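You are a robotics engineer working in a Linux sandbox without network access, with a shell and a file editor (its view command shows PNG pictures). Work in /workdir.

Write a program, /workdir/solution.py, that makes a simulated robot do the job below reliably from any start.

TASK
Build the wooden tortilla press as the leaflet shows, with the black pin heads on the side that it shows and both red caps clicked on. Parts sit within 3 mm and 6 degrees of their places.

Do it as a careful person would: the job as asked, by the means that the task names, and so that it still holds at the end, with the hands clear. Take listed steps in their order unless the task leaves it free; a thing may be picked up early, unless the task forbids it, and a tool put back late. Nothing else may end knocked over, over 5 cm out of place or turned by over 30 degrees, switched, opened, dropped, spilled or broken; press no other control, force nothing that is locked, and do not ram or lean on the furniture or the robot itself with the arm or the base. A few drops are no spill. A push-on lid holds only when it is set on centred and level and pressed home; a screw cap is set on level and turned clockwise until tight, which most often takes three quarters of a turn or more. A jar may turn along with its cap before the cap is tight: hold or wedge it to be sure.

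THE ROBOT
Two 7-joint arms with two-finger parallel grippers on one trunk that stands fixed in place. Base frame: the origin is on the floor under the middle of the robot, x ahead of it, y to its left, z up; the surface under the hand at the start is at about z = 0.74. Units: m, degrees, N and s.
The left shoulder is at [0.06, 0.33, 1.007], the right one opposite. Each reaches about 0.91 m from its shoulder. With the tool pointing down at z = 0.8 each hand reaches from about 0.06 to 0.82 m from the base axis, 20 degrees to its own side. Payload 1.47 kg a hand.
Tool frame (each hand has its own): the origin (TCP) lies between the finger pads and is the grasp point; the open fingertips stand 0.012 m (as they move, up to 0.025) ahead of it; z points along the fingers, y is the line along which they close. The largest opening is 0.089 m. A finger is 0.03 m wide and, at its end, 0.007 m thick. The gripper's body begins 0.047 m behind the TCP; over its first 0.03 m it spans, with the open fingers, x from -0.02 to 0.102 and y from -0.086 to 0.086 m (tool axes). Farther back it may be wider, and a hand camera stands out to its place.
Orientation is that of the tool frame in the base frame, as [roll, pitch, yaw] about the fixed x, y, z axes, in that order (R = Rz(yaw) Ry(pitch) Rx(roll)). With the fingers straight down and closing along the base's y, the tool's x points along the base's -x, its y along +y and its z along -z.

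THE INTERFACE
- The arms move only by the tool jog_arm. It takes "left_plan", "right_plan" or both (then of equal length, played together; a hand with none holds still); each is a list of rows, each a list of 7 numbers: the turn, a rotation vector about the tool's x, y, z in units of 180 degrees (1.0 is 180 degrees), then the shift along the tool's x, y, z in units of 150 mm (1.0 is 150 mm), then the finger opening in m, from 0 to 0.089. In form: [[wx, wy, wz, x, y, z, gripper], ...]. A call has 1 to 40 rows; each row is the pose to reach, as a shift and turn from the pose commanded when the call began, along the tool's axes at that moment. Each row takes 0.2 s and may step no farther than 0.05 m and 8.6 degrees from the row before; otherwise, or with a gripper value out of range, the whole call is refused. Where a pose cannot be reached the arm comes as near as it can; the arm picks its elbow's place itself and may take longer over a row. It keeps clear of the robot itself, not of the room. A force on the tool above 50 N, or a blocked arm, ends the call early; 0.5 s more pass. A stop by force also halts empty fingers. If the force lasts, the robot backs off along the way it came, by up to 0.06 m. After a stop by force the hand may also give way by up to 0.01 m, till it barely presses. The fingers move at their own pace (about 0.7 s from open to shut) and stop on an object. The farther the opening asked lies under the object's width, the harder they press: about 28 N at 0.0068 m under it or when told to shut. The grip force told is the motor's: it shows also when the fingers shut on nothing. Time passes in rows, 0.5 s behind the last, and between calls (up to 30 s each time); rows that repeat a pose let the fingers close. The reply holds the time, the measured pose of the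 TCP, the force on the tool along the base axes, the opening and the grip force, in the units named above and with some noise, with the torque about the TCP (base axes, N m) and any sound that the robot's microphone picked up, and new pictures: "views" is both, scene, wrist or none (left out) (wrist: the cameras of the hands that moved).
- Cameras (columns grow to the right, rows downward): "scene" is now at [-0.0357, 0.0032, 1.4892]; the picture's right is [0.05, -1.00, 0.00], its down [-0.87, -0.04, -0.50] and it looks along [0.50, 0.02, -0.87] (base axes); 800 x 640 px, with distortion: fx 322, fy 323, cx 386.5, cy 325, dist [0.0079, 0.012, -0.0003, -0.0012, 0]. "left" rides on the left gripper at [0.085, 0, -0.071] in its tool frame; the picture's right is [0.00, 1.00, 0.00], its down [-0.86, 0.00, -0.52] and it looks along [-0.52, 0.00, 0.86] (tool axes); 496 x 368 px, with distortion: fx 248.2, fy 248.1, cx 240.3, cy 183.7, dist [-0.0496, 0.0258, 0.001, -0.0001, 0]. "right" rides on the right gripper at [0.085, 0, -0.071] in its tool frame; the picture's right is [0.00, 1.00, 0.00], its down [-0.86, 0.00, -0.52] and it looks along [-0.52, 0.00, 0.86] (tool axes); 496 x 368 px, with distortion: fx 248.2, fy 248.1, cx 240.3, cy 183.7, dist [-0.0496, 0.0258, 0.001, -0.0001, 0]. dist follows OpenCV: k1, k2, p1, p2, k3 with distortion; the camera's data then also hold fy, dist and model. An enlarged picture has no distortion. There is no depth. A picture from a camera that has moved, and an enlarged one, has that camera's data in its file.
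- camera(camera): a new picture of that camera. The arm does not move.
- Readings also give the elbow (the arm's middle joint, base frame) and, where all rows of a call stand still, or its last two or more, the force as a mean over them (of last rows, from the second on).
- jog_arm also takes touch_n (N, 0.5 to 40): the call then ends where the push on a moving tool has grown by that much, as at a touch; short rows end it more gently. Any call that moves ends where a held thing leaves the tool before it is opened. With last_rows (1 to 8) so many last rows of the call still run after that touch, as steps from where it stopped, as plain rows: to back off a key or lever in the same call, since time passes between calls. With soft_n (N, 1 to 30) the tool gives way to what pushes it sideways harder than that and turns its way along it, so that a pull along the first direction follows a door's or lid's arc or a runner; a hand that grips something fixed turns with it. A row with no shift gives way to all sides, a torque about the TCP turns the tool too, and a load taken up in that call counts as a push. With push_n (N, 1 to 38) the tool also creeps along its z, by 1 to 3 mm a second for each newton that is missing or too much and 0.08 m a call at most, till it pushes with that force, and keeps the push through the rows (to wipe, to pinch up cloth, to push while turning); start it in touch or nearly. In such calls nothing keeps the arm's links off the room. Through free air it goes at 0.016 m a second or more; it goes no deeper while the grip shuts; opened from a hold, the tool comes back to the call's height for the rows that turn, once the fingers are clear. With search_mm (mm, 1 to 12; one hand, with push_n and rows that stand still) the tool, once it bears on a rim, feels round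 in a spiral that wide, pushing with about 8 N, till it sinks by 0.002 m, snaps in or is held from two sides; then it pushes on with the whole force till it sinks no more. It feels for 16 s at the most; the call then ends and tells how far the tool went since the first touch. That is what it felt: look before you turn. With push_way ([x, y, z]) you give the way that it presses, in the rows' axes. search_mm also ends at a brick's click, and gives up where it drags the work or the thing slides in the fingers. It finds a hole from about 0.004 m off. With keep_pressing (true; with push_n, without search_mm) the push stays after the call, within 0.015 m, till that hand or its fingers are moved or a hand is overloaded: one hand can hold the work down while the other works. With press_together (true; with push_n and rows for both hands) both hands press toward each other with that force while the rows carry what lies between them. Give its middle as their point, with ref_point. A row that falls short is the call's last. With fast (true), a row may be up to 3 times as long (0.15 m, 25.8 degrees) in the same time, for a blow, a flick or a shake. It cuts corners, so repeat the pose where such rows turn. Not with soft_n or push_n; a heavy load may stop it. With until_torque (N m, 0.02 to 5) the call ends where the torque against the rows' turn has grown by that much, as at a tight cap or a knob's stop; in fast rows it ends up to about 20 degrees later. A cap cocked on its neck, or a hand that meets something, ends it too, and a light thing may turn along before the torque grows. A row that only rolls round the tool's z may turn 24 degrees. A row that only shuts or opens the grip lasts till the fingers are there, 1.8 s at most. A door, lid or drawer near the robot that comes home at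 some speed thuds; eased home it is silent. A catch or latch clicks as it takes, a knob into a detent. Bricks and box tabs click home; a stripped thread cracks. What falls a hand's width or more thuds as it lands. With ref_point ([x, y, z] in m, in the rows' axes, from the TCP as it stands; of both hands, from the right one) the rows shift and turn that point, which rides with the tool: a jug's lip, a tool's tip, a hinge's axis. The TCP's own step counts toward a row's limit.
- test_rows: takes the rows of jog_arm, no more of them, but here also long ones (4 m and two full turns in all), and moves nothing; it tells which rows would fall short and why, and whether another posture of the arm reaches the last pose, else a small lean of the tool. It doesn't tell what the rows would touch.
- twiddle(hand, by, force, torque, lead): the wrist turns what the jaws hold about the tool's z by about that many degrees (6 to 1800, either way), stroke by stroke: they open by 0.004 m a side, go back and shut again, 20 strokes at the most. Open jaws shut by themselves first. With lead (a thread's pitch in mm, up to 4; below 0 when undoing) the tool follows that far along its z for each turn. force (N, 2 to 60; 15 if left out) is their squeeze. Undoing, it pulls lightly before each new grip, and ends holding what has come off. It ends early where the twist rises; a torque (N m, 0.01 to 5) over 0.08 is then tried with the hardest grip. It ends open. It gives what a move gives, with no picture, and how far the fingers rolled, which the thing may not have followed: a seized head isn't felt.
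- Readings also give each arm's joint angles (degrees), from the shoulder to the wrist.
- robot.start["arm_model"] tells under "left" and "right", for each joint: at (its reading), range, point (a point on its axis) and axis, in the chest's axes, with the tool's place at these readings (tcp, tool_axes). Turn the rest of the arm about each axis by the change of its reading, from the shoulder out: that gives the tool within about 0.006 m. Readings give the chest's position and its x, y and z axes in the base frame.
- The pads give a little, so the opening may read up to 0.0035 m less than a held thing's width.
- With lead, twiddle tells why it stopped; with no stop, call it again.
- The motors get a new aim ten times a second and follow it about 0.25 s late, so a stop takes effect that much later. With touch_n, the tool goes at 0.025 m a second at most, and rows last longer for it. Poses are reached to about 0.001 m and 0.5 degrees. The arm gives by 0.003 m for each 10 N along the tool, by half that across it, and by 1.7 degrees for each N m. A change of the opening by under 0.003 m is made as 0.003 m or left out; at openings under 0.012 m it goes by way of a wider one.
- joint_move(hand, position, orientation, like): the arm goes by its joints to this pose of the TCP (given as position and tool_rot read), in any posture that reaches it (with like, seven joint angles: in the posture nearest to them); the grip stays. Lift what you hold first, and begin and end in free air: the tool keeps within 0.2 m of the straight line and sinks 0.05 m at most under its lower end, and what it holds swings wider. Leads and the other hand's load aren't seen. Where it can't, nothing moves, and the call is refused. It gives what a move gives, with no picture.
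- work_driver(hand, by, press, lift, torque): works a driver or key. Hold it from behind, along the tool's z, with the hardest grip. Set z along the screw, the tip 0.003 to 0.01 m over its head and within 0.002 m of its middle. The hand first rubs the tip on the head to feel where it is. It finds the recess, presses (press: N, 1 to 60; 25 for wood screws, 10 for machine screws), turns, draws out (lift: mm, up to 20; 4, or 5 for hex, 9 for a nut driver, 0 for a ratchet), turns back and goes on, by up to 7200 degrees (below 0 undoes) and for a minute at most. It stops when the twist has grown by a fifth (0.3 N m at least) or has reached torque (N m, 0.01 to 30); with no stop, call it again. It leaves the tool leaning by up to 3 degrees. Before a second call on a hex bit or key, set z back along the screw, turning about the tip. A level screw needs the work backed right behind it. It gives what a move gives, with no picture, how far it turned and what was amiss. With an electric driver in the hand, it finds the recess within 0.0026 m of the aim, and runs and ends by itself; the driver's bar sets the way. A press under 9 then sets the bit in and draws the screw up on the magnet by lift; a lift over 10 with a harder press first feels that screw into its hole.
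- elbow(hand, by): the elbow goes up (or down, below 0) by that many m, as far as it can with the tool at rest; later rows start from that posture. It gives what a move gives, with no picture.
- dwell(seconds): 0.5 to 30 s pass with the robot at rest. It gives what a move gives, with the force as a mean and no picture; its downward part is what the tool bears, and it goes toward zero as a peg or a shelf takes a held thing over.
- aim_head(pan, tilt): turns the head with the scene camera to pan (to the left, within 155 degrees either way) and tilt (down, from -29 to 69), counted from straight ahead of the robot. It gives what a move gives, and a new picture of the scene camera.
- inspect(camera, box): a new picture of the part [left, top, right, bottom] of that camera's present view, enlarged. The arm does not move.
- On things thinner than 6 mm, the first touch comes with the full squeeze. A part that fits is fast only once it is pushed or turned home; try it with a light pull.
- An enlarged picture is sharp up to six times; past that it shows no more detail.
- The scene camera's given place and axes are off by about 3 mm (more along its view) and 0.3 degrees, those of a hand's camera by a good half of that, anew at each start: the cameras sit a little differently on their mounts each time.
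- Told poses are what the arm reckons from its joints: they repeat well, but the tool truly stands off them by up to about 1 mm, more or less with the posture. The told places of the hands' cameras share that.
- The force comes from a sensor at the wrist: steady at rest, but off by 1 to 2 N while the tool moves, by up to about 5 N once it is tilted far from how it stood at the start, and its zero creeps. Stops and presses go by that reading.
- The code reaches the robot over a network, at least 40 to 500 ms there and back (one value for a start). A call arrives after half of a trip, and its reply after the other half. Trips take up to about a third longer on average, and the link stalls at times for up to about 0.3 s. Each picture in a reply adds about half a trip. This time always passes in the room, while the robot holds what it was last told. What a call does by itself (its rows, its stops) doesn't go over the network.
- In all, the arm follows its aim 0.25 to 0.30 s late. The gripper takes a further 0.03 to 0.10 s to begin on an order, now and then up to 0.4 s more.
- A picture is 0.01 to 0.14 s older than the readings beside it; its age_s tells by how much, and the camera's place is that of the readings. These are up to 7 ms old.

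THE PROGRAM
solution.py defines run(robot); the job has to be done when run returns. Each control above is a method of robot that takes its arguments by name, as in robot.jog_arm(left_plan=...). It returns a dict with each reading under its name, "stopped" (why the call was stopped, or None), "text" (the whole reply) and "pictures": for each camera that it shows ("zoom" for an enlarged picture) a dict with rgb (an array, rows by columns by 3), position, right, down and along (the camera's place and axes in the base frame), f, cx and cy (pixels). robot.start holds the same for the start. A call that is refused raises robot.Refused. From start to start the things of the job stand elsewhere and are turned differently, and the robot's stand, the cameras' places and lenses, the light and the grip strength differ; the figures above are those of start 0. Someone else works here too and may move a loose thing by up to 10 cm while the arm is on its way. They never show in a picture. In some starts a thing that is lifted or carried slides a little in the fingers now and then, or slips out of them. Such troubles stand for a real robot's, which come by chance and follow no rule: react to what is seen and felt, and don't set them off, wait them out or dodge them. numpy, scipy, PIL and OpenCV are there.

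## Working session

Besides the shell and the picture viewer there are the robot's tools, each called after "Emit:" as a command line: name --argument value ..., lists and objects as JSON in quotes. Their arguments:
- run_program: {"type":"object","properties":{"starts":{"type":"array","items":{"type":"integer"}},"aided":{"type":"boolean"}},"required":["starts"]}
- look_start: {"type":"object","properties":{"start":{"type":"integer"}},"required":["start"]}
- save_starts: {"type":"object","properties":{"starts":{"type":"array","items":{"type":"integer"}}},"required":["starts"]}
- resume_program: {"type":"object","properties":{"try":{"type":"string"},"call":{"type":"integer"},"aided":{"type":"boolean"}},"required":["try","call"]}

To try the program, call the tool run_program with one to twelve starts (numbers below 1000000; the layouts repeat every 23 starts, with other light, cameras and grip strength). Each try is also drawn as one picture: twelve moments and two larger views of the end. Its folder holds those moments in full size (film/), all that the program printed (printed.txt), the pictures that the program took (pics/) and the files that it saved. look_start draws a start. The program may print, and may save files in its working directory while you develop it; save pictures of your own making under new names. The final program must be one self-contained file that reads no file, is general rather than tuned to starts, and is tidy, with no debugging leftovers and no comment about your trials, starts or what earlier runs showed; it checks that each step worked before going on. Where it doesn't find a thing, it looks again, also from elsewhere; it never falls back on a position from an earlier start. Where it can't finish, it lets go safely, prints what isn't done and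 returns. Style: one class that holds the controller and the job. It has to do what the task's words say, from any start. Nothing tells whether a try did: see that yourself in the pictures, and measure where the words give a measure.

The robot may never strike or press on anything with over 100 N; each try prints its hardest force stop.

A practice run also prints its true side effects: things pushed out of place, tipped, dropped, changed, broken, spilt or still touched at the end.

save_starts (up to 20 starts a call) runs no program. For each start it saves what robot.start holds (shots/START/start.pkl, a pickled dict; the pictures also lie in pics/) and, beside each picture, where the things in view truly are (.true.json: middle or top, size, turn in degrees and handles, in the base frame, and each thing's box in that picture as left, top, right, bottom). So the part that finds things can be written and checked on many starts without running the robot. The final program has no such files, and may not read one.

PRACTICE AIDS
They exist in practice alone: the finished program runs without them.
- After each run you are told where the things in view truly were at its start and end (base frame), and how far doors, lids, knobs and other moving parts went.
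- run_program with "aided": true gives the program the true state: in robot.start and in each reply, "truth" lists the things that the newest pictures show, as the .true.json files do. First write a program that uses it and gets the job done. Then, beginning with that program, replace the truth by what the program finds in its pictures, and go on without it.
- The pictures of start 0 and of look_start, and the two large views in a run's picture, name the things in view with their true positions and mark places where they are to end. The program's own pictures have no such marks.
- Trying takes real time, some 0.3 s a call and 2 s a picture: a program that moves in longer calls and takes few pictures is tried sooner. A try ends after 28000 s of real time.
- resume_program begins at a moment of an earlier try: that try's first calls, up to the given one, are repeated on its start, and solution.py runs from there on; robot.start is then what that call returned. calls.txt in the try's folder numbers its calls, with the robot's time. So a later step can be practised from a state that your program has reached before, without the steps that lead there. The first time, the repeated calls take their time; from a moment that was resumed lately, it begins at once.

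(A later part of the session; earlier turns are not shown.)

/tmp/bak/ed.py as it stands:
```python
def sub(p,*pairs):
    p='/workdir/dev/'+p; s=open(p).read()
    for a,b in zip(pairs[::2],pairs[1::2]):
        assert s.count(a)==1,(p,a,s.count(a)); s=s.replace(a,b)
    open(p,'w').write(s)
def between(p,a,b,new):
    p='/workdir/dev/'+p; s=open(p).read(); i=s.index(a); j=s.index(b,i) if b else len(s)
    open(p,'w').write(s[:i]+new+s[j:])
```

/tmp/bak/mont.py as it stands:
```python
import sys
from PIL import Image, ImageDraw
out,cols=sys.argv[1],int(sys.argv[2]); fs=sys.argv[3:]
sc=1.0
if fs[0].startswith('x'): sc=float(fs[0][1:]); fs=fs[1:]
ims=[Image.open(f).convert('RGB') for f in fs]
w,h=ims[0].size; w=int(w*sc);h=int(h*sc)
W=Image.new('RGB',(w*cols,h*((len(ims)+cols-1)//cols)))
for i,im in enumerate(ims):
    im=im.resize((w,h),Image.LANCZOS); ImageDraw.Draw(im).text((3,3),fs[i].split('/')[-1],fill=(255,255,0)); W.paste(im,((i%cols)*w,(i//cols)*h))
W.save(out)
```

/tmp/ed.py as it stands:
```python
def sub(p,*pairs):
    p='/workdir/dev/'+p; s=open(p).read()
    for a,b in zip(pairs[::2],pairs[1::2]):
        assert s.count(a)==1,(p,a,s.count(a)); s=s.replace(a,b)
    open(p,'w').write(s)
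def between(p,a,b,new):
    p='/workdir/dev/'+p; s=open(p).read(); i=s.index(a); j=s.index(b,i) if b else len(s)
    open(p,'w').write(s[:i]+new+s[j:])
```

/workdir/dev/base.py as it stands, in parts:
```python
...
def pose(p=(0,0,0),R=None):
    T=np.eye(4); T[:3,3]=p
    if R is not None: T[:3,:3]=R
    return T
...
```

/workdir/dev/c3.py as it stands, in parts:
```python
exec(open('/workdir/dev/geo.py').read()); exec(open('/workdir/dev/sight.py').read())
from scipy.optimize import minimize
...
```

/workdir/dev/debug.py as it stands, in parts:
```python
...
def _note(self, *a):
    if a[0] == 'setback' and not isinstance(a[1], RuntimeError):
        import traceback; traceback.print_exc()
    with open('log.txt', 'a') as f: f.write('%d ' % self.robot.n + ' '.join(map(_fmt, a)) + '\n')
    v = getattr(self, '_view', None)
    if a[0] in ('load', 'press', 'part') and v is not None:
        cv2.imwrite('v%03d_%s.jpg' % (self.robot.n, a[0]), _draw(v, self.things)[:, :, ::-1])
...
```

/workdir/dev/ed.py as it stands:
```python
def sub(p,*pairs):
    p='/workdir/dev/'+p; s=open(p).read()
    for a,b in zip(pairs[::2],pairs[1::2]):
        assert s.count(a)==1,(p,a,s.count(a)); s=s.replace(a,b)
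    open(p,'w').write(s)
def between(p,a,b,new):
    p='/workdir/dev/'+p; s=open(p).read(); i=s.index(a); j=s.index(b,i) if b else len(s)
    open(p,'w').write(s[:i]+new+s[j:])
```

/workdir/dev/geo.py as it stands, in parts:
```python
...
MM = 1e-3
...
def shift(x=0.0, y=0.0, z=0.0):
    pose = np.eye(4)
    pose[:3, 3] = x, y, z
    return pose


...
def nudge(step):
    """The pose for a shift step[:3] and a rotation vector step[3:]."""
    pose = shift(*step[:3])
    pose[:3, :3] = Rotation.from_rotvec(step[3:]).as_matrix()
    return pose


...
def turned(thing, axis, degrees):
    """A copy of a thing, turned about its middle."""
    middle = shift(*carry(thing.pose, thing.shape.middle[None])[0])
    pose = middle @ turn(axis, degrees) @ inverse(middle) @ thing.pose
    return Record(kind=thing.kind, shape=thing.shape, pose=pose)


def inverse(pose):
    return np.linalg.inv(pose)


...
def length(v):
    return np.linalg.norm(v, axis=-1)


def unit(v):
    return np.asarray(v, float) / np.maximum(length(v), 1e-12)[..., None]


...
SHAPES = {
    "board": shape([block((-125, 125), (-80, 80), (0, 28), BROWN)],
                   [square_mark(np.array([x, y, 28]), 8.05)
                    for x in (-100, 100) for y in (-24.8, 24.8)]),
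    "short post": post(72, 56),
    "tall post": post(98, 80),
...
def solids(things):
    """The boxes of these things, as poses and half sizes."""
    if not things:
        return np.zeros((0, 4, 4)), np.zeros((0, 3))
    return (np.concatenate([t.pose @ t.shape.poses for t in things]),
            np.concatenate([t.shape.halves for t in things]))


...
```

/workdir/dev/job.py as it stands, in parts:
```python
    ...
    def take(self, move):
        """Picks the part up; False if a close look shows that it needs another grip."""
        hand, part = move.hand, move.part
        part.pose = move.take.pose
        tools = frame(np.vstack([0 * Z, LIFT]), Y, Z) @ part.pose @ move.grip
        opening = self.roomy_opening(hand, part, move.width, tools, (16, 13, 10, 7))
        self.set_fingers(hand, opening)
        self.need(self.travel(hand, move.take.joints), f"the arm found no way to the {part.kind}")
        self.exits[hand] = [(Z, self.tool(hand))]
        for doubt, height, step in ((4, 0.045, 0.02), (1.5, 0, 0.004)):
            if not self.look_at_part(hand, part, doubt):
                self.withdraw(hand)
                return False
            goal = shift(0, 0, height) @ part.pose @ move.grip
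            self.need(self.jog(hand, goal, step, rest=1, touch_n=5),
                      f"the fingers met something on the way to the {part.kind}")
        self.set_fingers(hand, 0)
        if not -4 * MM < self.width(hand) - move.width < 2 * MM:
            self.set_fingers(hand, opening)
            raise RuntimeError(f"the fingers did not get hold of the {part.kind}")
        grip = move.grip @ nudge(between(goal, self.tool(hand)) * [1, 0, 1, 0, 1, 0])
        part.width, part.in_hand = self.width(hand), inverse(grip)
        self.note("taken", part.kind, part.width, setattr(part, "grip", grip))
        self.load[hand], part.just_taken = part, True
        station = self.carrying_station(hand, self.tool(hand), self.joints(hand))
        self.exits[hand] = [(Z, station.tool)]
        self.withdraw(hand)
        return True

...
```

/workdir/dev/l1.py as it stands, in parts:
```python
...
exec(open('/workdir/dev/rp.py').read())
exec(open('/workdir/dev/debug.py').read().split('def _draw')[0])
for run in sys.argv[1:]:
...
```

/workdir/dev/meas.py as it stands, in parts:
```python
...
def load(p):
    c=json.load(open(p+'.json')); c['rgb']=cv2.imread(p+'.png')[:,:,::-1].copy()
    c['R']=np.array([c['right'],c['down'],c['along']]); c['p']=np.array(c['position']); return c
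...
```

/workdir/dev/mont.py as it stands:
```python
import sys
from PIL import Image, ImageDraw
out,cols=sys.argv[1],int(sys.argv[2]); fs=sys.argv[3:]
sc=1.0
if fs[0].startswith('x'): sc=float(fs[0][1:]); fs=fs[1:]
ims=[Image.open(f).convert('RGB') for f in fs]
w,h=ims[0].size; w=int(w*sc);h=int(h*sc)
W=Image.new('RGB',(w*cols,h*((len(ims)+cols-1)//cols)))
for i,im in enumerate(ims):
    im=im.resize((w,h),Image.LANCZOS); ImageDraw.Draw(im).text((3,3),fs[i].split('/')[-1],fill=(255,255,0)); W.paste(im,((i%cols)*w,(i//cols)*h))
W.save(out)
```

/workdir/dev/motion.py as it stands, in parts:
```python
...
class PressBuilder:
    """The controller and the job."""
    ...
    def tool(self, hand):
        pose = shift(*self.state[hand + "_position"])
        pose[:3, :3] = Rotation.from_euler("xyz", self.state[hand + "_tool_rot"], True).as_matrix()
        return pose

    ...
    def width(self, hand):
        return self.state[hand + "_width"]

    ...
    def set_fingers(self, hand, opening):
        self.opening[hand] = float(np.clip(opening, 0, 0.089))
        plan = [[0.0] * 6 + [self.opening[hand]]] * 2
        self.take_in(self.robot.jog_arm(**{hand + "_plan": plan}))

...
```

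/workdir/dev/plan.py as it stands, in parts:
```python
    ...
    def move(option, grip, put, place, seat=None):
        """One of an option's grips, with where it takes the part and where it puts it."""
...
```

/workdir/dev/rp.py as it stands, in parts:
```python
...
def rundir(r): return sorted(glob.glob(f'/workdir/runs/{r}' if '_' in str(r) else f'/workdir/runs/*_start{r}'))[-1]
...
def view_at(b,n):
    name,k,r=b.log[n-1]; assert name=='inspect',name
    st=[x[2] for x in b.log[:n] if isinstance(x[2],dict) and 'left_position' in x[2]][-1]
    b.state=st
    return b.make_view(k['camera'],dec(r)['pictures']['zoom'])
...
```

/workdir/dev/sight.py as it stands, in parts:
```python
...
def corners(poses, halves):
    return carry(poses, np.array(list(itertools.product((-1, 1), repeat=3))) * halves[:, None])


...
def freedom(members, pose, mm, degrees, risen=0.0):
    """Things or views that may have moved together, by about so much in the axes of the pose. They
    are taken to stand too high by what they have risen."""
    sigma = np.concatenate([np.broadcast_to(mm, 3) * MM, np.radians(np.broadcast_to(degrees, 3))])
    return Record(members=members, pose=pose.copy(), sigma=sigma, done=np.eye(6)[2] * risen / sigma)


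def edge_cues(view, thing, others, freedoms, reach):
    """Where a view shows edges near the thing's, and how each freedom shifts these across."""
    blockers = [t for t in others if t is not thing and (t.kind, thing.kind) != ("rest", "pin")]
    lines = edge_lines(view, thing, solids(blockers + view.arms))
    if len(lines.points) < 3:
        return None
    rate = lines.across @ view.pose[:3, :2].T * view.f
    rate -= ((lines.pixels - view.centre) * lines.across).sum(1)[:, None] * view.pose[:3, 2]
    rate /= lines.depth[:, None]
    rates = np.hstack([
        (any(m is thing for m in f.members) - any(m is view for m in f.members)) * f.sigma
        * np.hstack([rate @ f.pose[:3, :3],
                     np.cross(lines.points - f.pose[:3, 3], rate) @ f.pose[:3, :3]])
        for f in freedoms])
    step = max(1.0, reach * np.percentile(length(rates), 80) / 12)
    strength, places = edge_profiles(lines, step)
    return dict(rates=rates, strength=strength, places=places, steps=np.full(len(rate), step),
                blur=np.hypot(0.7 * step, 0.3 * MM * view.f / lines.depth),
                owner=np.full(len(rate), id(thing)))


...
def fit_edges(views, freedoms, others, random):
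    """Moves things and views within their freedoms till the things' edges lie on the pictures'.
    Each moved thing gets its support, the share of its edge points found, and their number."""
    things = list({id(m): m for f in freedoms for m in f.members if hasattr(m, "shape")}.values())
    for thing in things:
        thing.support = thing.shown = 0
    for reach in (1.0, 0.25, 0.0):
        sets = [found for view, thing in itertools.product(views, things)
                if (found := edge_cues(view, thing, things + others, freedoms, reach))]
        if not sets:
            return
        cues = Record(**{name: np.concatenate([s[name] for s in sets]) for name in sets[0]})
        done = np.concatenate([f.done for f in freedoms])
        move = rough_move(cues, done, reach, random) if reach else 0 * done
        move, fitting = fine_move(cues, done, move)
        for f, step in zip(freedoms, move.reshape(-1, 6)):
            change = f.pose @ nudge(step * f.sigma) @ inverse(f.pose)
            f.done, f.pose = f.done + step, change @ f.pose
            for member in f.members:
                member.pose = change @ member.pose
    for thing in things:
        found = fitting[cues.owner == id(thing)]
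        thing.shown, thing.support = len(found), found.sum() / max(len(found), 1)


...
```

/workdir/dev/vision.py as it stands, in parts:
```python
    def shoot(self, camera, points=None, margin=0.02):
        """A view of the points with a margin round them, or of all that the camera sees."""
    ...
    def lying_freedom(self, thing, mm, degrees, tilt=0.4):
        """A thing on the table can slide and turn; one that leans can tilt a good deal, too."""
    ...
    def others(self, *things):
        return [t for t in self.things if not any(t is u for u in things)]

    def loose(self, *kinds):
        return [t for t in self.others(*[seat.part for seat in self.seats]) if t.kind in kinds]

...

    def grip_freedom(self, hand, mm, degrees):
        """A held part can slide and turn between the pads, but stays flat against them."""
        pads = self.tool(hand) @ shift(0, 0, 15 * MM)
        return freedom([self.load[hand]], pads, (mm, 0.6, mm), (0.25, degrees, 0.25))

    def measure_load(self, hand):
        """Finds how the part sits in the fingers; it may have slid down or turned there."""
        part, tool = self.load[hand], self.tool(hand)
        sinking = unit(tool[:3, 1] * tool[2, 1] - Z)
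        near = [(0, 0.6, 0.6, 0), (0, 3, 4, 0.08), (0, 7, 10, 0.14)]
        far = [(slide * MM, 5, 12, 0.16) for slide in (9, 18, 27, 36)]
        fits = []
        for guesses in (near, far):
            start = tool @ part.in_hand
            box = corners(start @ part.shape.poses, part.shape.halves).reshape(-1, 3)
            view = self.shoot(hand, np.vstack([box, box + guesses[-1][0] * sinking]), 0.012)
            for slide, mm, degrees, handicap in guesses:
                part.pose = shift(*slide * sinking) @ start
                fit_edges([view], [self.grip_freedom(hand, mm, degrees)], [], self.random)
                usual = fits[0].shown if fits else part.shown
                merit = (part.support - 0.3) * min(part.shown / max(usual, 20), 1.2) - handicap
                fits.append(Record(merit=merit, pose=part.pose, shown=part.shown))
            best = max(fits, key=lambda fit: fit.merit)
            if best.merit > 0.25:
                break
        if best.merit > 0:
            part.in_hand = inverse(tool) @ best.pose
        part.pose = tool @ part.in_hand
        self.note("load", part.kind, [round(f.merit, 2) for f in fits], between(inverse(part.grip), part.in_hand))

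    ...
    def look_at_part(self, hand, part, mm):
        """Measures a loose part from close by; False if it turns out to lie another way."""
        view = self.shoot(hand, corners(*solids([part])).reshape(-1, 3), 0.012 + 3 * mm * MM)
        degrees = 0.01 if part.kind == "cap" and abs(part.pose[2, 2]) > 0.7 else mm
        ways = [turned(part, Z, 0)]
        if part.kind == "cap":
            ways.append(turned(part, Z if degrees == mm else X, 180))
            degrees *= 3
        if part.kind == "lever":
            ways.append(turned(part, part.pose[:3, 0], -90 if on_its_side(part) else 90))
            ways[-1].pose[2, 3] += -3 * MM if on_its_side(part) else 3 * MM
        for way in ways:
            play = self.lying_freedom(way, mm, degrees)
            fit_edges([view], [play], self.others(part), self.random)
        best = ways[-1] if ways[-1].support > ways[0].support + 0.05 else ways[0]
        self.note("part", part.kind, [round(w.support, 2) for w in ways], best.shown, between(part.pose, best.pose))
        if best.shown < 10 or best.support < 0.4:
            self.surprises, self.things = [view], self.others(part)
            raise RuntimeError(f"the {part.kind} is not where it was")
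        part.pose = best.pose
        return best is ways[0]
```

```bash
cd /workdir/dev; cat > /tmp/e.py <<'E'
from ed import *
sub('sight.py',
'''                owner=np.full(len(rate), id(thing)))
''','''                owner=np.full(len(rate), id(thing)), axes=(unit(rate) @ thing.pose[:3, :3]) ** 2)
''',
'''    Each moved thing gets its support, the share of its edge points found, and their number."""''',
'''    Each moved thing is told how many of its edge points are shown, the share of them that was found
    (its support), and the least such share among the edges that cross one of its axes."""''',
'''        thing.support = thing.shown = 0
''','''        thing.support = thing.least = thing.shown = 0
''',
'''        found = fitting[cues.owner == id(thing)]
        thing.shown, thing.support = len(found), found.sum() / max(len(found), 1)
''','''        found, axes = fitting[cues.owner == id(thing)], cues.axes[cues.owner == id(thing)]
        thing.shown, thing.support = len(found), found.sum() / max(len(found), 1)
        thing.least = ((found @ axes + thing.support) / (axes.sum(0) + 1)).min()
''')
E
PYTHONPATH=. python /tmp/e.py
cat > w1.py <<'E'
exec(open('/workdir/dev/rp.py').read())
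import re,functools
tape=functools.lru_cache(1)(tape)
@functools.lru_cache(1)
def snaps_of(r): return pickle.load(open(rundir(r)+'/snaps.pkl','rb'))
def restore(r,n):
    start,log=tape(r); snaps=snaps_of(r)
    k=max(i for i,s in enumerate(snaps) if s[0]<=n); m,tag,blob=snaps[k]
    b=PressBuilder(Record(start=start,Refused=KeyError)); b.__dict__.update(pickle.loads(blob))
    for t in b.things+[p for p in b.load.values() if p]+[s.part for s in b.seats if s.part]+([b.board] if b.board else []): t.shape=SHAPES[t.kind]
    b.log=log; b.n=m; b.tag=tag
    return b
if __name__=='__main__':
  out=[]
  for r in sys.argv[2:]:
    for line in open(rundir(r)+'/log.txt'):
        m=re.match(r'(\d+) part ([a-z ]+) \[',line)
        if not m: continue
        n,kind=int(m[1]),m[2]
        b=restore(r,n-1); v=view_at(b,n)
        tcp=b.tool(v.camera)[:3,3]
        part=min(b.loose(kind),key=lambda t:length(t.pose[:2,3]-tcp[:2]))
        second=tcp[2]-part.pose[2,3]<0.125 and b.log[n-2][0]=='jog_arm' and 'touch_n' in b.log[n-2][1]
        mm=1.5 if second else 4
        p0=part.pose; res=[]
        long=p0[:3,0] if kind in('lid','lever') else p0[:3,2]
        for d in ([0,.012,-.025,.045,-.08] if abs(long[2])<.3 else [0]):
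            w=turned(part,Z,0); w.pose=shift(*d*long*[1,1,0])@p0
            deg=0.01 if kind=='cap' and abs(p0[2,2])>.7 else mm*(3 if kind=='cap' else 1)
            fit_edges([v],[b.lying_freedom(w,mm,deg)],b.others(part),b.random)
            if d==0: true=w.pose
            res.append((d,w.support,w.least,w.shown,length((w.pose-true)[:3,3])))
        out.append((r,n,kind,mm,res))
  pickle.dump(out,open(sys.argv[1],'wb'))
E
export OMP_NUM_THREADS=1 OPENBLAS_NUM_THREADS=1
time ( python w1.py /tmp/w1a.pkl 018_start102 018_start105 018_start107 018_start112 018_start117 018_start98 023_start120 & python w1.py /tmp/w1b.pkl 019_start104 019_start108 019_start109 019_start110 019_start113 019_start96 016_start88 016_start91; wait )
cat > w2.py <<'E'
import pickle,numpy as np,sys
np.set_printoptions(precision=2,suppress=True,linewidth=200)
o=pickle.load(open('/tmp/w1a.pkl','rb'))+pickle.load(open('/tmp/w1b.pkl','rb'))
for kind in sorted({x[2] for x in o}):
    a=np.array([x[4][0] for x in o if x[2]==kind])
    print(kind,len(a),'support',np.sort(a[:,1])[:5],'least',np.sort(a[:,2])[:7])
    bad=np.array([y for x in o if x[2]==kind for y in x[4][1:] if y[4]>.004]).reshape(-1,5)
    ok=bad[bad[:,1]>=.4]
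    print('    wrong fits',len(bad),'pass now',len(ok),'least of these',np.sort(ok[:,2])[::-1][:14], np.median(ok[:,2]) if len(ok) else '')
E
python w2.py
```

```text
cap 87 support [0.24 0.71 0.76 0.77 0.77] least [0.22 0.68 0.71 0.71 0.73 0.74 0.74]
    wrong fits 11 pass now 1 least of these [0.3] 0.2960604448716309
lever 48 support [0.47 0.51 0.52 0.52 0.52] least [0.09 0.11 0.23 0.3  0.3  0.33 0.33]
    wrong fits 178 pass now 75 least of these [0.59 0.57 0.52 0.43 0.31 0.3  0.23 0.23 0.22 0.21 0.2  0.19 0.19 0.17] 0.10921173855967652
lid 34 support [0.04 0.78 0.83 0.84 0.84] least [0.02 0.7  0.74 0.76 0.76 0.77 0.78]
    wrong fits 125 pass now 107 least of these [0.32 0.27 0.26 0.26 0.25 0.25 0.24 0.24 0.24 0.23 0.23 0.23 0.23 0.23] 0.1397002916330504
pin 54 support [0.67 0.68 0.69 0.7  0.72] least [0.47 0.47 0.49 0.62 0.64 0.65 0.66]
    wrong fits 193 pass now 45 least of these [0.37 0.32 0.31 0.3  0.3  0.3  0.3  0.27 0.27 0.26 0.23 0.23 0.21 0.2 ] 0.18510078594743615
short post 64 support [0.82 0.85 0.86 0.86 0.87] least [0.8  0.82 0.82 0.83 0.83 0.84 0.84]
    wrong fits 14 pass now 5 least of these [0.44 0.4  0.38 0.21 0.18] 0.3812892279109609
tall post 70 support [0.83 0.83 0.84 0.85 0.85] least [0.76 0.76 0.78 0.78 0.79 0.79 0.81]
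    wrong fits 14 pass now 2 least of these [0.33 0.26] 0.2947030569818338
real	0m31.607s
user	0m57.036s
sys	0m0.882s
```

```bash
cd /workdir/dev; python - <<'E'
import pickle,numpy as np
np.set_printoptions(precision=2,suppress=True,linewidth=200)
o=pickle.load(open('/tmp/w1a.pkl','rb'))+pickle.load(open('/tmp/w1b.pkl','rb'))
for r,n,k,mm,res in o:
    if k=='lever' or k=='pin' and res[0][2]<.6: print(r,n,k,mm,' | '.join('%.2f %.2f %d %.0f'%(s,l,sh,e*1e3) for d,s,l,sh,e in res))
E
```

```text
018_start102 281 lever 4 0.87 0.83 127 0 | 0.87 0.83 127 0 | 0.37 0.04 147 19 | 0.62 0.08 61 46 | 0.29 0.09 197 76
018_start102 283 lever 1.5 0.89 0.85 113 0 | 0.52 0.07 84 11 | 0.34 0.05 138 23 | 0.62 0.11 56 45 | 0.28 0.10 191 76
018_start102 325 pin 4 0.70 0.47 148 0 | 0.69 0.47 148 0 | 0.29 0.14 153 20 | 0.17 0.07 124 47 | 0.44 0.17 60 76
018_start105 310 lever 4 0.82 0.80 147 0 | 0.82 0.80 147 0 | 0.41 0.11 172 23 | 0.54 0.08 102 46 | 0.32 0.27 156 70
018_start105 312 lever 1.5 0.92 0.89 96 0 | 0.68 0.23 83 12 | 0.52 0.14 101 25 | 0.69 0.08 58 45 | 0.26 0.12 146 80
018_start107 220 lever 4 0.88 0.86 104 0 | 0.70 0.15 61 14 | 0.36 0.05 127 21 | 0.66 0.10 54 45 | 0.26 0.10 198 76
018_start107 222 lever 1.5 0.87 0.85 100 0 | 0.64 0.16 57 12 | 0.31 0.06 125 24 | 0.60 0.14 51 45 | 0.23 0.13 191 77
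018_start112 240 lever 4 0.84 0.80 134 0 | 0.84 0.81 132 0 | 0.35 0.07 190 20 | 0.47 0.04 93 43 | 0.29 0.13 182 71
018_start112 242 lever 1.5 0.86 0.82 112 0 | 0.55 0.07 101 11 | 0.41 0.07 137 23 | 0.59 0.09 62 45 | 0.19 0.05 177 80
018_start112 269 pin 4 0.67 0.47 148 0 | 0.33 0.21 146 15 | 0.25 0.11 154 26 | 0.15 0.09 126 42 | 0.45 0.20 60 76
018_start117 242 lever 4 0.84 0.84 152 0 | 0.82 0.79 152 2 | 0.47 0.09 135 24 | 0.38 0.08 123 49 | 0.30 0.25 139 72
018_start117 244 lever 1.5 0.82 0.80 120 0 | 0.55 0.08 116 14 | 0.44 0.08 118 22 | 0.44 0.08 90 48 | 0.26 0.10 117 77
018_start98 235 lever 4 0.77 0.74 129 0 | 0.75 0.74 129 1 | 0.42 0.10 125 25 | 0.37 0.09 140 44 | 0.25 0.05 119 84
018_start98 237 lever 1.5 0.78 0.75 110 0 | 0.70 0.31 109 10 | 0.43 0.10 110 23 | 0.33 0.11 124 45 | 0.26 0.07 109 79
023_start120 294 lever 4 0.77 0.75 155 0 | 0.52 0.08 153 14 | 0.45 0.13 144 20 | 0.44 0.08 122 49 | 0.33 0.29 147 70
023_start120 296 lever 1.5 0.89 0.87 110 0 | 0.61 0.11 97 12 | 0.56 0.12 110 24 | 0.63 0.08 61 45 | 0.29 0.11 127 81
019_start104 243 lever 4 0.84 0.80 128 0 | 0.84 0.80 128 0 | 0.41 0.10 147 19 | 0.63 0.09 61 47 | 0.30 0.10 197 75
019_start104 245 lever 1.5 0.85 0.82 116 0 | 0.54 0.07 84 12 | 0.36 0.07 126 24 | 0.61 0.11 55 45 | 0.28 0.16 192 76
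019_start104 266 lever 4 0.84 0.80 129 0 | 0.55 0.12 105 10 | 0.40 0.14 153 26 | 0.61 0.09 63 45 | 0.29 0.10 197 76
019_start104 268 lever 1.5 0.85 0.83 116 0 | 0.54 0.06 86 11 | 0.36 0.06 124 24 | 0.61 0.11 55 45 | 0.27 0.16 192 76
019_start104 290 lever 4 0.79 0.75 127 0 | 0.78 0.74 127 1 | 0.46 0.08 124 19 | 0.36 0.05 136 44 | 0.25 0.03 117 79
019_start104 292 lever 1.5 0.79 0.75 108 0 | 0.66 0.30 107 10 | 0.45 0.12 108 25 | 0.31 0.04 119 45 | 0.27 0.09 107 78
019_start104 316 lever 4 0.52 0.23 135 0 | 0.44 0.20 128 9 | 0.21 0.06 205 23 | 0.29 0.05 89 47 | 0.23 0.09 181 75
019_start104 318 lever 1.5 0.57 0.51 114 0 | 0.37 0.17 101 11 | 0.26 0.07 142 26 | 0.37 0.08 62 45 | 0.18 0.04 177 79
019_start104 341 lever 4 0.59 0.54 116 0 | 0.56 0.52 117 4 | 0.28 0.08 115 28 | 0.20 0.04 138 42 | 0.24 0.05 110 79
019_start104 343 lever 1.5 0.66 0.58 100 0 | 0.55 0.43 99 8 | 0.27 0.08 100 27 | 0.20 0.05 128 42 | 0.22 0.04 99 83
019_start104 366 lever 4 0.47 0.33 182 0 | 0.47 0.33 182 0 | 0.25 0.08 174 30 | 0.29 0.04 121 37 | 0.26 0.17 182 74
019_start104 368 lever 1.5 0.58 0.54 116 0 | 0.39 0.17 120 14 | 0.24 0.06 162 22 | 0.31 0.08 88 47 | 0.21 0.10 172 74
019_start104 390 lever 4 0.52 0.11 137 0 | 0.42 0.19 124 14 | 0.24 0.07 190 23 | 0.30 0.07 90 47 | 0.27 0.10 182 71
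019_start104 392 lever 1.5 0.52 0.30 113 0 | 0.34 0.16 100 11 | 0.24 0.05 139 25 | 0.36 0.08 61 45 | 0.17 0.04 177 80
019_start104 415 lever 4 0.64 0.55 116 0 | 0.65 0.57 117 4 | 0.29 0.08 115 27 | 0.21 0.05 148 39 | 0.22 0.04 111 83
019_start104 417 lever 1.5 0.68 0.58 95 0 | 0.60 0.57 95 7 | 0.27 0.07 96 26 | 0.19 0.05 123 43 | 0.22 0.04 96 81
019_start104 441 lever 4 0.66 0.58 105 0 | 0.66 0.58 105 1 | 0.27 0.09 105 26 | 0.20 0.05 123 44 | 0.17 0.04 100 83
019_start104 443 lever 1.5 0.60 0.57 84 0 | 0.67 0.59 84 8 | 0.30 0.09 85 27 | 0.17 0.07 120 43 | 0.22 0.05 88 82
019_start104 466 lever 4 0.53 0.33 184 0 | 0.40 0.14 182 8 | 0.26 0.05 173 27 | 0.30 0.05 122 41 | 0.29 0.17 180 72
019_start104 468 lever 1.5 0.56 0.52 112 0 | 0.39 0.17 118 12 | 0.22 0.06 166 24 | 0.30 0.05 86 46 | 0.17 0.02 172 79
019_start104 490 lever 4 0.52 0.09 141 0 | 0.48 0.21 130 9 | 0.22 0.06 189 22 | 0.32 0.07 93 47 | 0.29 0.11 181 71
019_start104 492 lever 1.5 0.51 0.30 113 0 | 0.33 0.15 101 11 | 0.24 0.06 142 26 | 0.33 0.09 63 45 | 0.18 0.05 177 79
019_start108 249 lever 4 0.76 0.72 156 0 | 0.76 0.72 156 0 | 0.39 0.04 155 20 | 0.41 0.05 120 49 | 0.34 0.29 151 70
019_start108 251 lever 1.5 0.88 0.86 104 0 | 0.58 0.06 93 12 | 0.53 0.08 106 25 | 0.65 0.06 60 45 | 0.26 0.05 130 79
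019_start109 215 lever 4 0.77 0.74 152 0 | 0.77 0.74 149 0 | 0.47 0.17 137 23 | 0.41 0.16 138 49 | 0.35 0.29 140 70
019_start109 217 lever 1.5 0.78 0.75 121 0 | 0.53 0.13 119 13 | 0.46 0.13 120 23 | 0.44 0.14 106 47 | 0.28 0.11 117 79
019_start110 218 lever 4 0.88 0.87 107 0 | 0.73 0.23 61 14 | 0.40 0.12 129 23 | 0.66 0.14 55 45 | 0.28 0.12 198 76
019_start110 220 lever 1.5 0.78 0.64 102 0 | 0.56 0.13 67 12 | 0.32 0.09 126 25 | 0.63 0.19 51 45 | 0.18 0.07 190 80
019_start110 242 pin 4 0.68 0.49 146 0 | 0.37 0.15 145 5 | 0.26 0.11 146 26 | 0.16 0.10 124 42 | 0.41 0.15 60 76
019_start113 256 lever 4 0.78 0.75 152 0 | 0.79 0.75 150 0 | 0.46 0.12 138 20 | 0.35 0.09 141 50 | 0.33 0.24 138 70
019_start113 258 lever 1.5 0.82 0.79 121 0 | 0.53 0.06 115 13 | 0.51 0.13 121 24 | 0.39 0.06 104 47 | 0.28 0.05 119 78
016_start88 256 lever 4 0.82 0.78 142 0 | 0.65 0.06 133 8 | 0.38 0.07 173 23 | 0.53 0.05 102 44 | 0.18 0.03 155 79
016_start88 258 lever 1.5 0.90 0.86 96 0 | 0.67 0.22 83 14 | 0.48 0.08 101 25 | 0.68 0.07 58 45 | 0.22 0.03 146 80
016_start91 377 lever 4 0.75 0.73 156 0 | 0.75 0.73 155 0 | 0.43 0.16 144 23 | 0.41 0.05 125 47 | 0.34 0.29 149 70
016_start91 379 lever 1.5 0.90 0.88 109 0 | 0.59 0.05 97 12 | 0.56 0.17 112 24 | 0.63 0.07 61 45 | 0.26 0.04 128 80
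```

```bash
cd /workdir/dev; cat > w3.py <<'E'
exec(open('/workdir/dev/w1.py').read().split("if __name__")[0])
out=[]
for r in sys.argv[2:]:
    fresh=False
    for line in open(rundir(r)+'/log.txt'):
        if ' taken ' in line: fresh=True
        m=re.match(r'(\d+) load ([a-z ]+) \[',line)
        if not m or not fresh: continue
        fresh=False
        n,kind=int(m[1]),m[2]
        if b_:=(line.count('.')>9+3): continue
        b=restore(r,n-1); v=view_at(b,n); part=b.load[v.camera]
        if part is None: continue
        p0=b.tool(v.camera)@part.in_hand; res=[]
        long=p0[:3,0] if kind in('lid','lever') else p0[:3,2]
        for d in ([0,.012,-.025,.045,-.08] if kind!='cap' else [0]):
            w=turned(part,Z,0); w.pose=shift(*d*long)@p0
            fit_edges([v],[freedom([w],w.pose,2,2)],[],b.random)
            if d==0: true=w.pose
            res.append((d,w.support,w.least,w.shown,length((w.pose-true)[:3,3])))
        out.append((r,n,kind,0,res))
        if res[0][2]<.45: print(r,line[:120].strip(),np.round(res[0],2))
pickle.dump(out,open(sys.argv[1],'wb'))
E
export OMP_NUM_THREADS=1 OPENBLAS_NUM_THREADS=1
( python w3.py /tmp/w1a.pkl 018_start102 018_start105 018_start107 018_start112 018_start117 018_start98 023_start120 015_start70 015_start72 015_start77 015_start80 & python w3.py /tmp/w1b.pkl 019_start104 019_start108 019_start109 019_start110 019_start113 019_start96 016_start88 016_start91 016_start82 016_start83; wait ); python w2.py
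```

```text
cap 4 support [0.84 0.84 0.91 0.92] least [0.82 0.83 0.9  0.9 ]
    wrong fits 0 pass now 0 least of these [] 
lever 1 support [0.87] least [0.87]
    wrong fits 4 pass now 3 least of these [0.86 0.3  0.16] 0.29690964514788093
lid 1 support [0.9] least [0.88]
    wrong fits 4 pass now 4 least of these [0.47 0.22 0.2  0.1 ] 0.20631198650768473
pin 2 support [0.7  0.91] least [0.65 0.88]
    wrong fits 7 pass now 0 least of these [] 
short post 2 support [0.85 0.89] least [0.83 0.88]
    wrong fits 8 pass now 4 least of these [0.3  0.29 0.29 0.23] 0.29232919032810717
tall post 4 support [0.88 0.88 0.89 0.93] least [0.84 0.87 0.87 0.92]
    wrong fits 16 pass now 10 least of these [0.6  0.56 0.49 0.44 0.44 0.39 0.35 0.3  0.22 0.19] 0.4147844019722438
```

```bash
cd /workdir/dev; sed -i "s/        if b_:=(line.count('.')>9+3): continue/        if line.split(']')[0].count('.')>3: continue/" w3.py
export OMP_NUM_THREADS=1 OPENBLAS_NUM_THREADS=1
( python w3.py /tmp/w1a.pkl 018_start102 018_start105 018_start107 018_start112 018_start117 018_start98 023_start120 015_start70 015_start72 015_start77 015_start80 & python w3.py /tmp/w1b.pkl 019_start104 019_start108 019_start109 019_start110 019_start113 019_start96 016_start88 016_start91 016_start82 016_start83; wait ); python w2.py
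```

```text
cap 4 support [0.84 0.84 0.91 0.92] least [0.82 0.83 0.9  0.9 ]
    wrong fits 0 pass now 0 least of these [] 
lever 1 support [0.87] least [0.87]
    wrong fits 4 pass now 3 least of these [0.86 0.3  0.16] 0.29690964514788093
lid 1 support [0.9] least [0.88]
    wrong fits 4 pass now 4 least of these [0.47 0.22 0.2  0.1 ] 0.20631198650768473
pin 2 support [0.7  0.91] least [0.65 0.88]
    wrong fits 7 pass now 0 least of these [] 
short post 2 support [0.85 0.89] least [0.83 0.88]
    wrong fits 8 pass now 4 least of these [0.3  0.29 0.29 0.23] 0.29232919032810717
tall post 4 support [0.88 0.88 0.89 0.93] least [0.84 0.87 0.87 0.92]
    wrong fits 16 pass now 10 least of these [0.6  0.56 0.49 0.44 0.44 0.39 0.35 0.3  0.22 0.19] 0.4147844019722438
```

```bash
cd /workdir/dev; grep -m3 " load " ../runs/018_start102/log.txt;  grep -m3 "taken" ../runs/018_start102/log.txt; grep -n "count\|fresh" w3.py
```

```text
29 load tall post [0.59 0.54 0.47] [-0.6 3.7 -0.4 | 2.5 0.1 -0.0]
44 load short post [0.54 0.49 0.43] [-0.1 -0.9 -0.3 | 0.2 0.1 0.0]
48 load short post [0.53 0.47 0.41] [-0.5 -1.0 -1.2 | 0.3 0.1 0.0]
4:    fresh=False
6:        if ' taken ' in line: fresh=True
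8:        if not m or not fresh: continue
9:        fresh=False
11:        if line.split(']')[0].count('.')>3: continue
```

```bash
cd /workdir/dev; sed -i "s/if ' taken ' in line/if ' move ' in line/" w3.py
export OMP_NUM_THREADS=1 OPENBLAS_NUM_THREADS=1
( python w3.py /tmp/w1a.pkl 018_start102 018_start105 018_start107 018_start112 018_start117 018_start98 023_start120 015_start70 015_start72 015_start77 015_start80 & python w3.py /tmp/w1b.pkl 019_start104 019_start108 019_start109 019_start110 019_start113 019_start96 016_start88 016_start91 016_start82 016_start83; wait ); python w2.py
```

```text
018_start102 117 load tall post [0.1 0.12 0.4] [-0.3 0.7 -21.7 | 0.5 0.2 0.0] [  0.     0.46   0.38 125.     0.  ]
cap 61 support [0.76 0.81 0.81 0.83 0.83] least [0.73 0.77 0.8  0.82 0.82 0.82 0.82]
    wrong fits 0 pass now 0 least of these [] 
lever 19 support [0.79 0.83 0.84 0.84 0.85] least [0.77 0.8  0.8  0.82 0.82 0.84 0.85]
    wrong fits 76 pass now 50 least of these [0.9  0.88 0.87 0.86 0.86 0.85 0.85 0.83 0.81 0.77 0.38 0.33 0.3  0.29] 0.19697504603456856
lid 23 support [0.82 0.83 0.83 0.83 0.84] least [0.77 0.78 0.79 0.79 0.8  0.81 0.81]
    wrong fits 92 pass now 69 least of these [0.65 0.54 0.54 0.53 0.47 0.46 0.29 0.29 0.28 0.28 0.26 0.26 0.23 0.22] 0.12887227583903813
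pin 39 support [0.63 0.66 0.66 0.68 0.68] least [0.55 0.55 0.58 0.58 0.61 0.61 0.63]
    wrong fits 155 pass now 34 least of these [0.74 0.73 0.72 0.71 0.71 0.67 0.4  0.4  0.38 0.35 0.34 0.33 0.32 0.32] 0.30731401540344166
short post 47 support [0.73 0.76 0.78 0.79 0.79] least [0.66 0.72 0.73 0.73 0.73 0.74 0.76]
    wrong fits 187 pass now 109 least of these [0.64 0.61 0.59 0.59 0.58 0.57 0.57 0.56 0.55 0.55 0.54 0.54 0.53 0.52] 0.35056696177999486
tall post 43 support [0.46 0.76 0.77 0.79 0.82] least [0.38 0.72 0.73 0.74 0.77 0.77 0.78]
    wrong fits 170 pass now 85 least of these [0.87 0.6  0.6  0.56 0.55 0.54 0.53 0.51 0.5  0.49 0.49 0.49 0.48 0.47] 0.381152938723463
```

```bash
cd /workdir/dev; cat > /tmp/e.py <<'E'
from ed import *
sub('vision.py',
'''    def grip_freedom(self, hand, mm, degrees):
        """A held part can slide and turn between the pads, but stays flat against them."""
        pads = self.tool(hand) @ shift(0, 0, 15 * MM)
        return freedom([self.load[hand]], pads, (mm, 0.6, mm), (0.25, degrees, 0.25))
''','''    def grip_freedom(self, hand, part, mm, degrees):
        """A held part can slide and turn between the pads, but stays flat against them."""
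        pads = self.tool(hand) @ shift(0, 0, 15 * MM)
        return freedom([part], pads, (mm, 0.6, mm), (0.25, degrees, 0.25))

    def holds_as_meant(self, hand, part):
        """Whether the fingers have shut on the part at the place that they were meant to."""
        part.pose = self.tool(hand) @ part.in_hand
        view = self.shoot(hand, corners(*solids([part])).reshape(-1, 3), 0.012)
        fit_edges([view], [self.grip_freedom(hand, part, 3, 4)], self.others(part), self.random)
        self.note("grip", part.kind, round(part.support, 2), round(part.least, 2), part.shown)
        return part.shown < 30 or part.least > 0.33
''',
'''self.grip_freedom(hand, mm, degrees)]''','''self.grip_freedom(hand, part, mm, degrees)]''',
'''        if best.shown < 10 or best.support < 0.4:''','''        if best.shown < 10 or best.support < 0.4 or best.least < 0.33:''',
'''[round(w.support, 2) for w in ways], best.shown,''','''[round(w.support, 2) for w in ways], round(best.least, 2), best.shown,''')
sub('job.py',
'''        if not -4 * MM < self.width(hand) - move.width < 2 * MM:
            self.set_fingers(hand, opening)
            raise RuntimeError(f"the fingers did not get hold of the {part.kind}")
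        grip = move.grip @ nudge(between(goal, self.tool(hand)) * [1, 0, 1, 0, 1, 0])
        part.width, part.in_hand = self.width(hand), inverse(grip)
''','''        grip = move.grip @ nudge(between(goal, self.tool(hand)) * [1, 0, 1, 0, 1, 0])
        part.width, part.in_hand = self.width(hand), inverse(grip)
        if not (-4 * MM < part.width - move.width < 2 * MM and self.holds_as_meant(hand, part)):
            self.set_fingers(hand, opening)
            raise RuntimeError(f"the fingers did not get hold of the {part.kind}")
''')
sub('debug.py',"('load', 'press', 'part')","('load', 'press', 'part', 'grip')")
E
PYTHONPATH=. python /tmp/e.py; ./mkres 023_start120 166 pass
```

```text
built
```

Emit:
resume_program --try "022_start120" --call 190

```text
start 120: the program ran to its end; ended at 1150 s after 304 calls; force stops 0; side effects: none; picture: runs/024_start120/film.png
truly, at the start (base frame, m): press board middle [0.698, 0.026, 0.754], turned 82.0 degrees; short hinge post middle [0.593, 0.309, 0.776], turned 92.0 degrees; short hinge post middle [0.594, 0.476, 0.776], turned 6.0 degrees; tall lever post middle [0.709, 0.154, 0.789], turned 62.0 degrees; tall lever post middle [0.839, 0.207, 0.789], turned 179.0 degrees; painted press lid middle [0.677, -0.169, 0.762], turned 92.0 degrees; press lever middle [0.764, -0.431, 0.752], turned 161.0 degrees; steel pin middle [0.709, 0.376, 0.756], turned 1.0 degrees; steel pin middle [0.649, 0.375, 0.756], turned 1.0 degrees; red end cap middle [0.738, 0.455, 0.749], turned -118.0 degrees; red end cap middle [0.527, 0.057, 0.749], turned 101.0 degrees; leaflet middle [0.39, 0.156, 0.873], turned 91.0 degrees; pin rest middle [0.678, 0.371, 0.748], turned 91.0 degrees; parts block middle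 [0.67, 0.22, 0.753], turned 90.0 degrees
truly, at the end (base frame, m): press board middle [0.698, 0.026, 0.754], turned 82.0 degrees; short hinge post middle [0.596, 0.014, 0.78], turned 82.0 degrees; short hinge post middle [0.602, 0.064, 0.78], turned 83.0 degrees; tall lever post middle [0.794, -0.012, 0.793], turned -97.0 degrees; tall lever post middle [0.8, 0.037, 0.793], turned -97.0 degrees; painted press lid middle [0.524, -0.139, 0.773], turned -176.0 degrees; press lever middle [0.764, -0.431, 0.752], turned 161.0 degrees; steel pin middle [0.709, 0.376, 0.756], turned 1.0 degrees; steel pin middle [0.649, 0.375, 0.756], turned 1.0 degrees; red end cap middle [0.738, 0.455, 0.749], turned -118.0 degrees; red end cap middle [0.661, -0.326, 0.749], turned 121.0 degrees; leaflet middle [0.366, 0.161, 0.873], turned 85.0 degrees
Setback: the fingers met something on the way to the lid.
Setback: the lid is not where it was.
Setback: the lid is not where it was.
Setback: the fingers met something on the way to the lid.
Setback: the fingers met something on the way to the lid.
Setback: the lid is not where it was.
Setback: the lid is not where it was.
Setback: the lid is not where it was.
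Setback: the lid is not where it was.
Setback: the fingers met something on the way to the lid.
Setback: the fingers met something on the way to the lid.
Setback: the fingers met something on the way to the lid.
Setback: the fingers met something on the way to the lid.
Setback: the fingers met something on the way to the lid.
Not done: lid of step 3, pin of step 4, cap of step 5, lever of step 6, pin of step 7, cap of step 8
```

```bash
cd /workdir/dev; ./lg 024_start120 0 130 200; grep things ../runs/024_start120/log.txt | head -4 | cut -c1-200; ls ../runs/024_start120 | head -30 | tr '\n' ' '
```

```text
8 review tall post 125 0.75 0.28
8 review tall post 132 0.68 0.38
14 review tall post 153 0.67 0.32
14 review tall post 201 0.68 0.11
14 survey 5 17s [[-3.1 -4.9 0.1 | -0.1 0 0.1] [-0.5 0.5 3.5 | 0 0 0] [-0.9 1.3 1.1 | 0 0 0]]
14 move lid right 1.3 True [-0.055 0.349 -0.935 0.516 -0.131 0.792] [ 0.339 -0.046 -0.94 0.688 0.028 0.82 ]
17 part lid [0.54] 0.42 155 [-4.3 6.5 1.8 | 0 -0.1 -4.1]
19 part lid [0.46] 0.38 153 [-1.4 -1.0 -0.8 | 0 -0.1 0.9]
20 setback the fingers met something on the way to the lid
28 review tall post 127 0.75 0.27
28 review tall post 139 0.72 0.38
34 review tall post 136 0.75 0.3
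34 review tall post 246 0.74 0.22
34 survey 5 18s [[-3.1 -4.9 0.1 | -0.1 0 0.1] [-0.5 0.5 3.5 | 0 0 0] [-0.9 1.3 1.1 | 0 0 0]]
34 move lid left 1.4 True [-0.032 0.181 -0.983 0.516 -0.127 0.791] [ 0.172 -0.025 -0.985 0.692 0.027 0.819]
38 part lid [0.49] 0.4 161 [-3.1 7.3 -0.7 | 0 0.2 -5.0]
40 part lid [0.39] 0.36 150 [0.2 -2.0 -0.8 | 0 0.6 1.1]
40 setback the lid is not where it was
49 review tall post 173 0.77 0.29
49 review tall post 135 0.68 0.36
55 review tall post 288 0.72 0.49
55 review tall post 158 0.69 0.3
55 survey 6 21s [[-3.1 -4.9 0.1 | -0.1 0 0.1] [-0.5 0.5 3.5 | 0 0 0] [-0.9 1.3 1.1 | 0 0 0]]
55 move lid left 1.7 True [-0.018 0.183 -0.983 0.52 -0.125 0.79 ] [ 0.171 -0.025 -0.985 0.692 0.027 0.818]
59 part lid [0.44] 0.12 174 [-1.2 1.5 1.7 | 0 0.1 0.3]
59 setback the lid is not where it was
68 review tall post 127 0.75 0.28
68 review tall post 139 0.69 0.36
74 review tall post 164 0.68 0.33
74 review tall post 169 0.69 0.15
74 survey 6 21s [[-3.1 -4.9 0.1 | -0.1 0 0.1] [-0.5 0.5 3.5 | 0 0 0] [-0.9 1.3 1.1 | 0 0 0]]
74 move lid left 0.8 True [ 0.158 0.199 -0.967 0.518 -0.127 0.804] [ 0.172 -0.025 -0.985 0.692 0.027 0.818]
78 part lid [0.46] 0.42 168 [0.1 -0.3 -0.8 | 2.6 -0.8 -0.2]
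80 part lid [0.43] 0.36 156 [0.3 -0.8 0.5 | 0.5 0.1 -0.1]
81 setback the fingers met something on the way to the lid
90 review tall post 170 0.76 0.28
90 review tall post 129 0.65 0.36
96 review tall post 204 0.77 0.24
96 review tall post 241 0.74 0.31
96 survey 5 19s [[-3.1 -4.9 0.1 | -0.1 0 0.1] [-0.5 0.5 3.5 | 0 0 0] [-0.9 1.3 1.1 | 0 0 0]]
96 move lid left 1.9 True [ 0.321 0.2 -0.926 0.514 -0.128 0.805] [ 0.339 -0.047 -0.939 0.688 0.028 0.82 ]
100 part lid [0.45] 0.41 162 [-0.2 0 -0.5 | 2.5 -0.8 -0.2]
102 part lid [0.45] 0.41 158 [0.2 -1.4 0.5 | 0.9 -0.2 -0.3]
103 setback the fingers met something on the way to the lid
112 review tall post 127 0.75 0.29
112 review tall post 139 0.71 0.38
118 review tall post 263 0.73 0.6
118 review tall post 171 0.68 0.4
118 survey 5 19s [[-3.1 -4.9 0.1 | -0.1 0 0.1] [-0.5 0.5 3.5 | 0 0 0] [-0.9 1.3 1.1 | 0 0 0]]
118 move lid right 2.1 True [-0.043 0.503 -0.863 0.52 -0.132 0.793] [ 0.495 -0.066 -0.866 0.685 0.028 0.82 ]
121 part lid [0.48] 0.43 151 [-1.8 3.0 0.6 | -0.1 0.2 -0.9]
123 part lid [0.39] 0.33 132 [-0.1 0.5 -0.3 | -0.1 0 -0.5]
123 setback the lid is not where it was
14 things [lea:0.459,0.154,0.739:z1.0:0.71 boa:0.697,0.026,0.740:z1.0:0.80 sho:0.601,0.064,0.744:z1.0:0.61 sho:0.595,0.015,0.744:z1.0:0.72 tal:0.800,0.038,0.744:z1.0:0.67 tal:0.793,-0.011,0.744:z1.0:0
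34 things [lea:0.459,0.154,0.739:z1.0:0.71 boa:0.698,0.026,0.740:z1.0:0.79 sho:0.602,0.064,0.744:z1.0:0.65 sho:0.595,0.015,0.744:z1.0:0.69 tal:0.800,0.038,0.744:z1.0:0.75 tal:0.794,-0.011,0.744:z1.0:0
55 things [lea:0.459,0.154,0.739:z1.0:0.70 boa:0.698,0.026,0.740:z1.0:0.77 sho:0.602,0.064,0.744:z1.0:0.69 sho:0.595,0.015,0.744:z1.0:0.72 tal:0.800,0.038,0.744:z1.0:0.72 tal:0.794,-0.011,0.744:z1.0:0
74 things [lea:0.459,0.154,0.739:z1.0:0.68 boa:0.698,0.026,0.740:z1.0:0.75 sho:0.602,0.064,0.744:z1.0:0.64 sho:0.595,0.015,0.744:z1.0:0.68 tal:0.800,0.038,0.744:z1.0:0.68 tal:0.794,-0.011,0.744:z1.0:0
calls.txt film film.png log.txt pics printed.txt snaps.pkl solution.py tape.pkl v014_survey.jpg v017_part.jpg v019_part.jpg v034_survey.jpg v038_part.jpg v040_part.jpg v055_survey.jpg v059_part.jpg v074_survey.jpg v078_part.jpg v080_part.jpg v096_survey.jpg v100_part.jpg v102_part.jpg v118_survey.jpg v121_part.jpg v123_part.jpg v137_survey.jpg v140_part.jpg v142_part.jpg v156_survey.jpg 
```

```bash
cd /workdir/dev; Q=../runs/024_start120; python mont.py /tmp/m1.png 3 $Q/v017_part.jpg $Q/v019_part.jpg $Q/v038_part.jpg $Q/v078_part.jpg $Q/v080_part.jpg $Q/v100_part.jpg
```

```text
(no output)
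```

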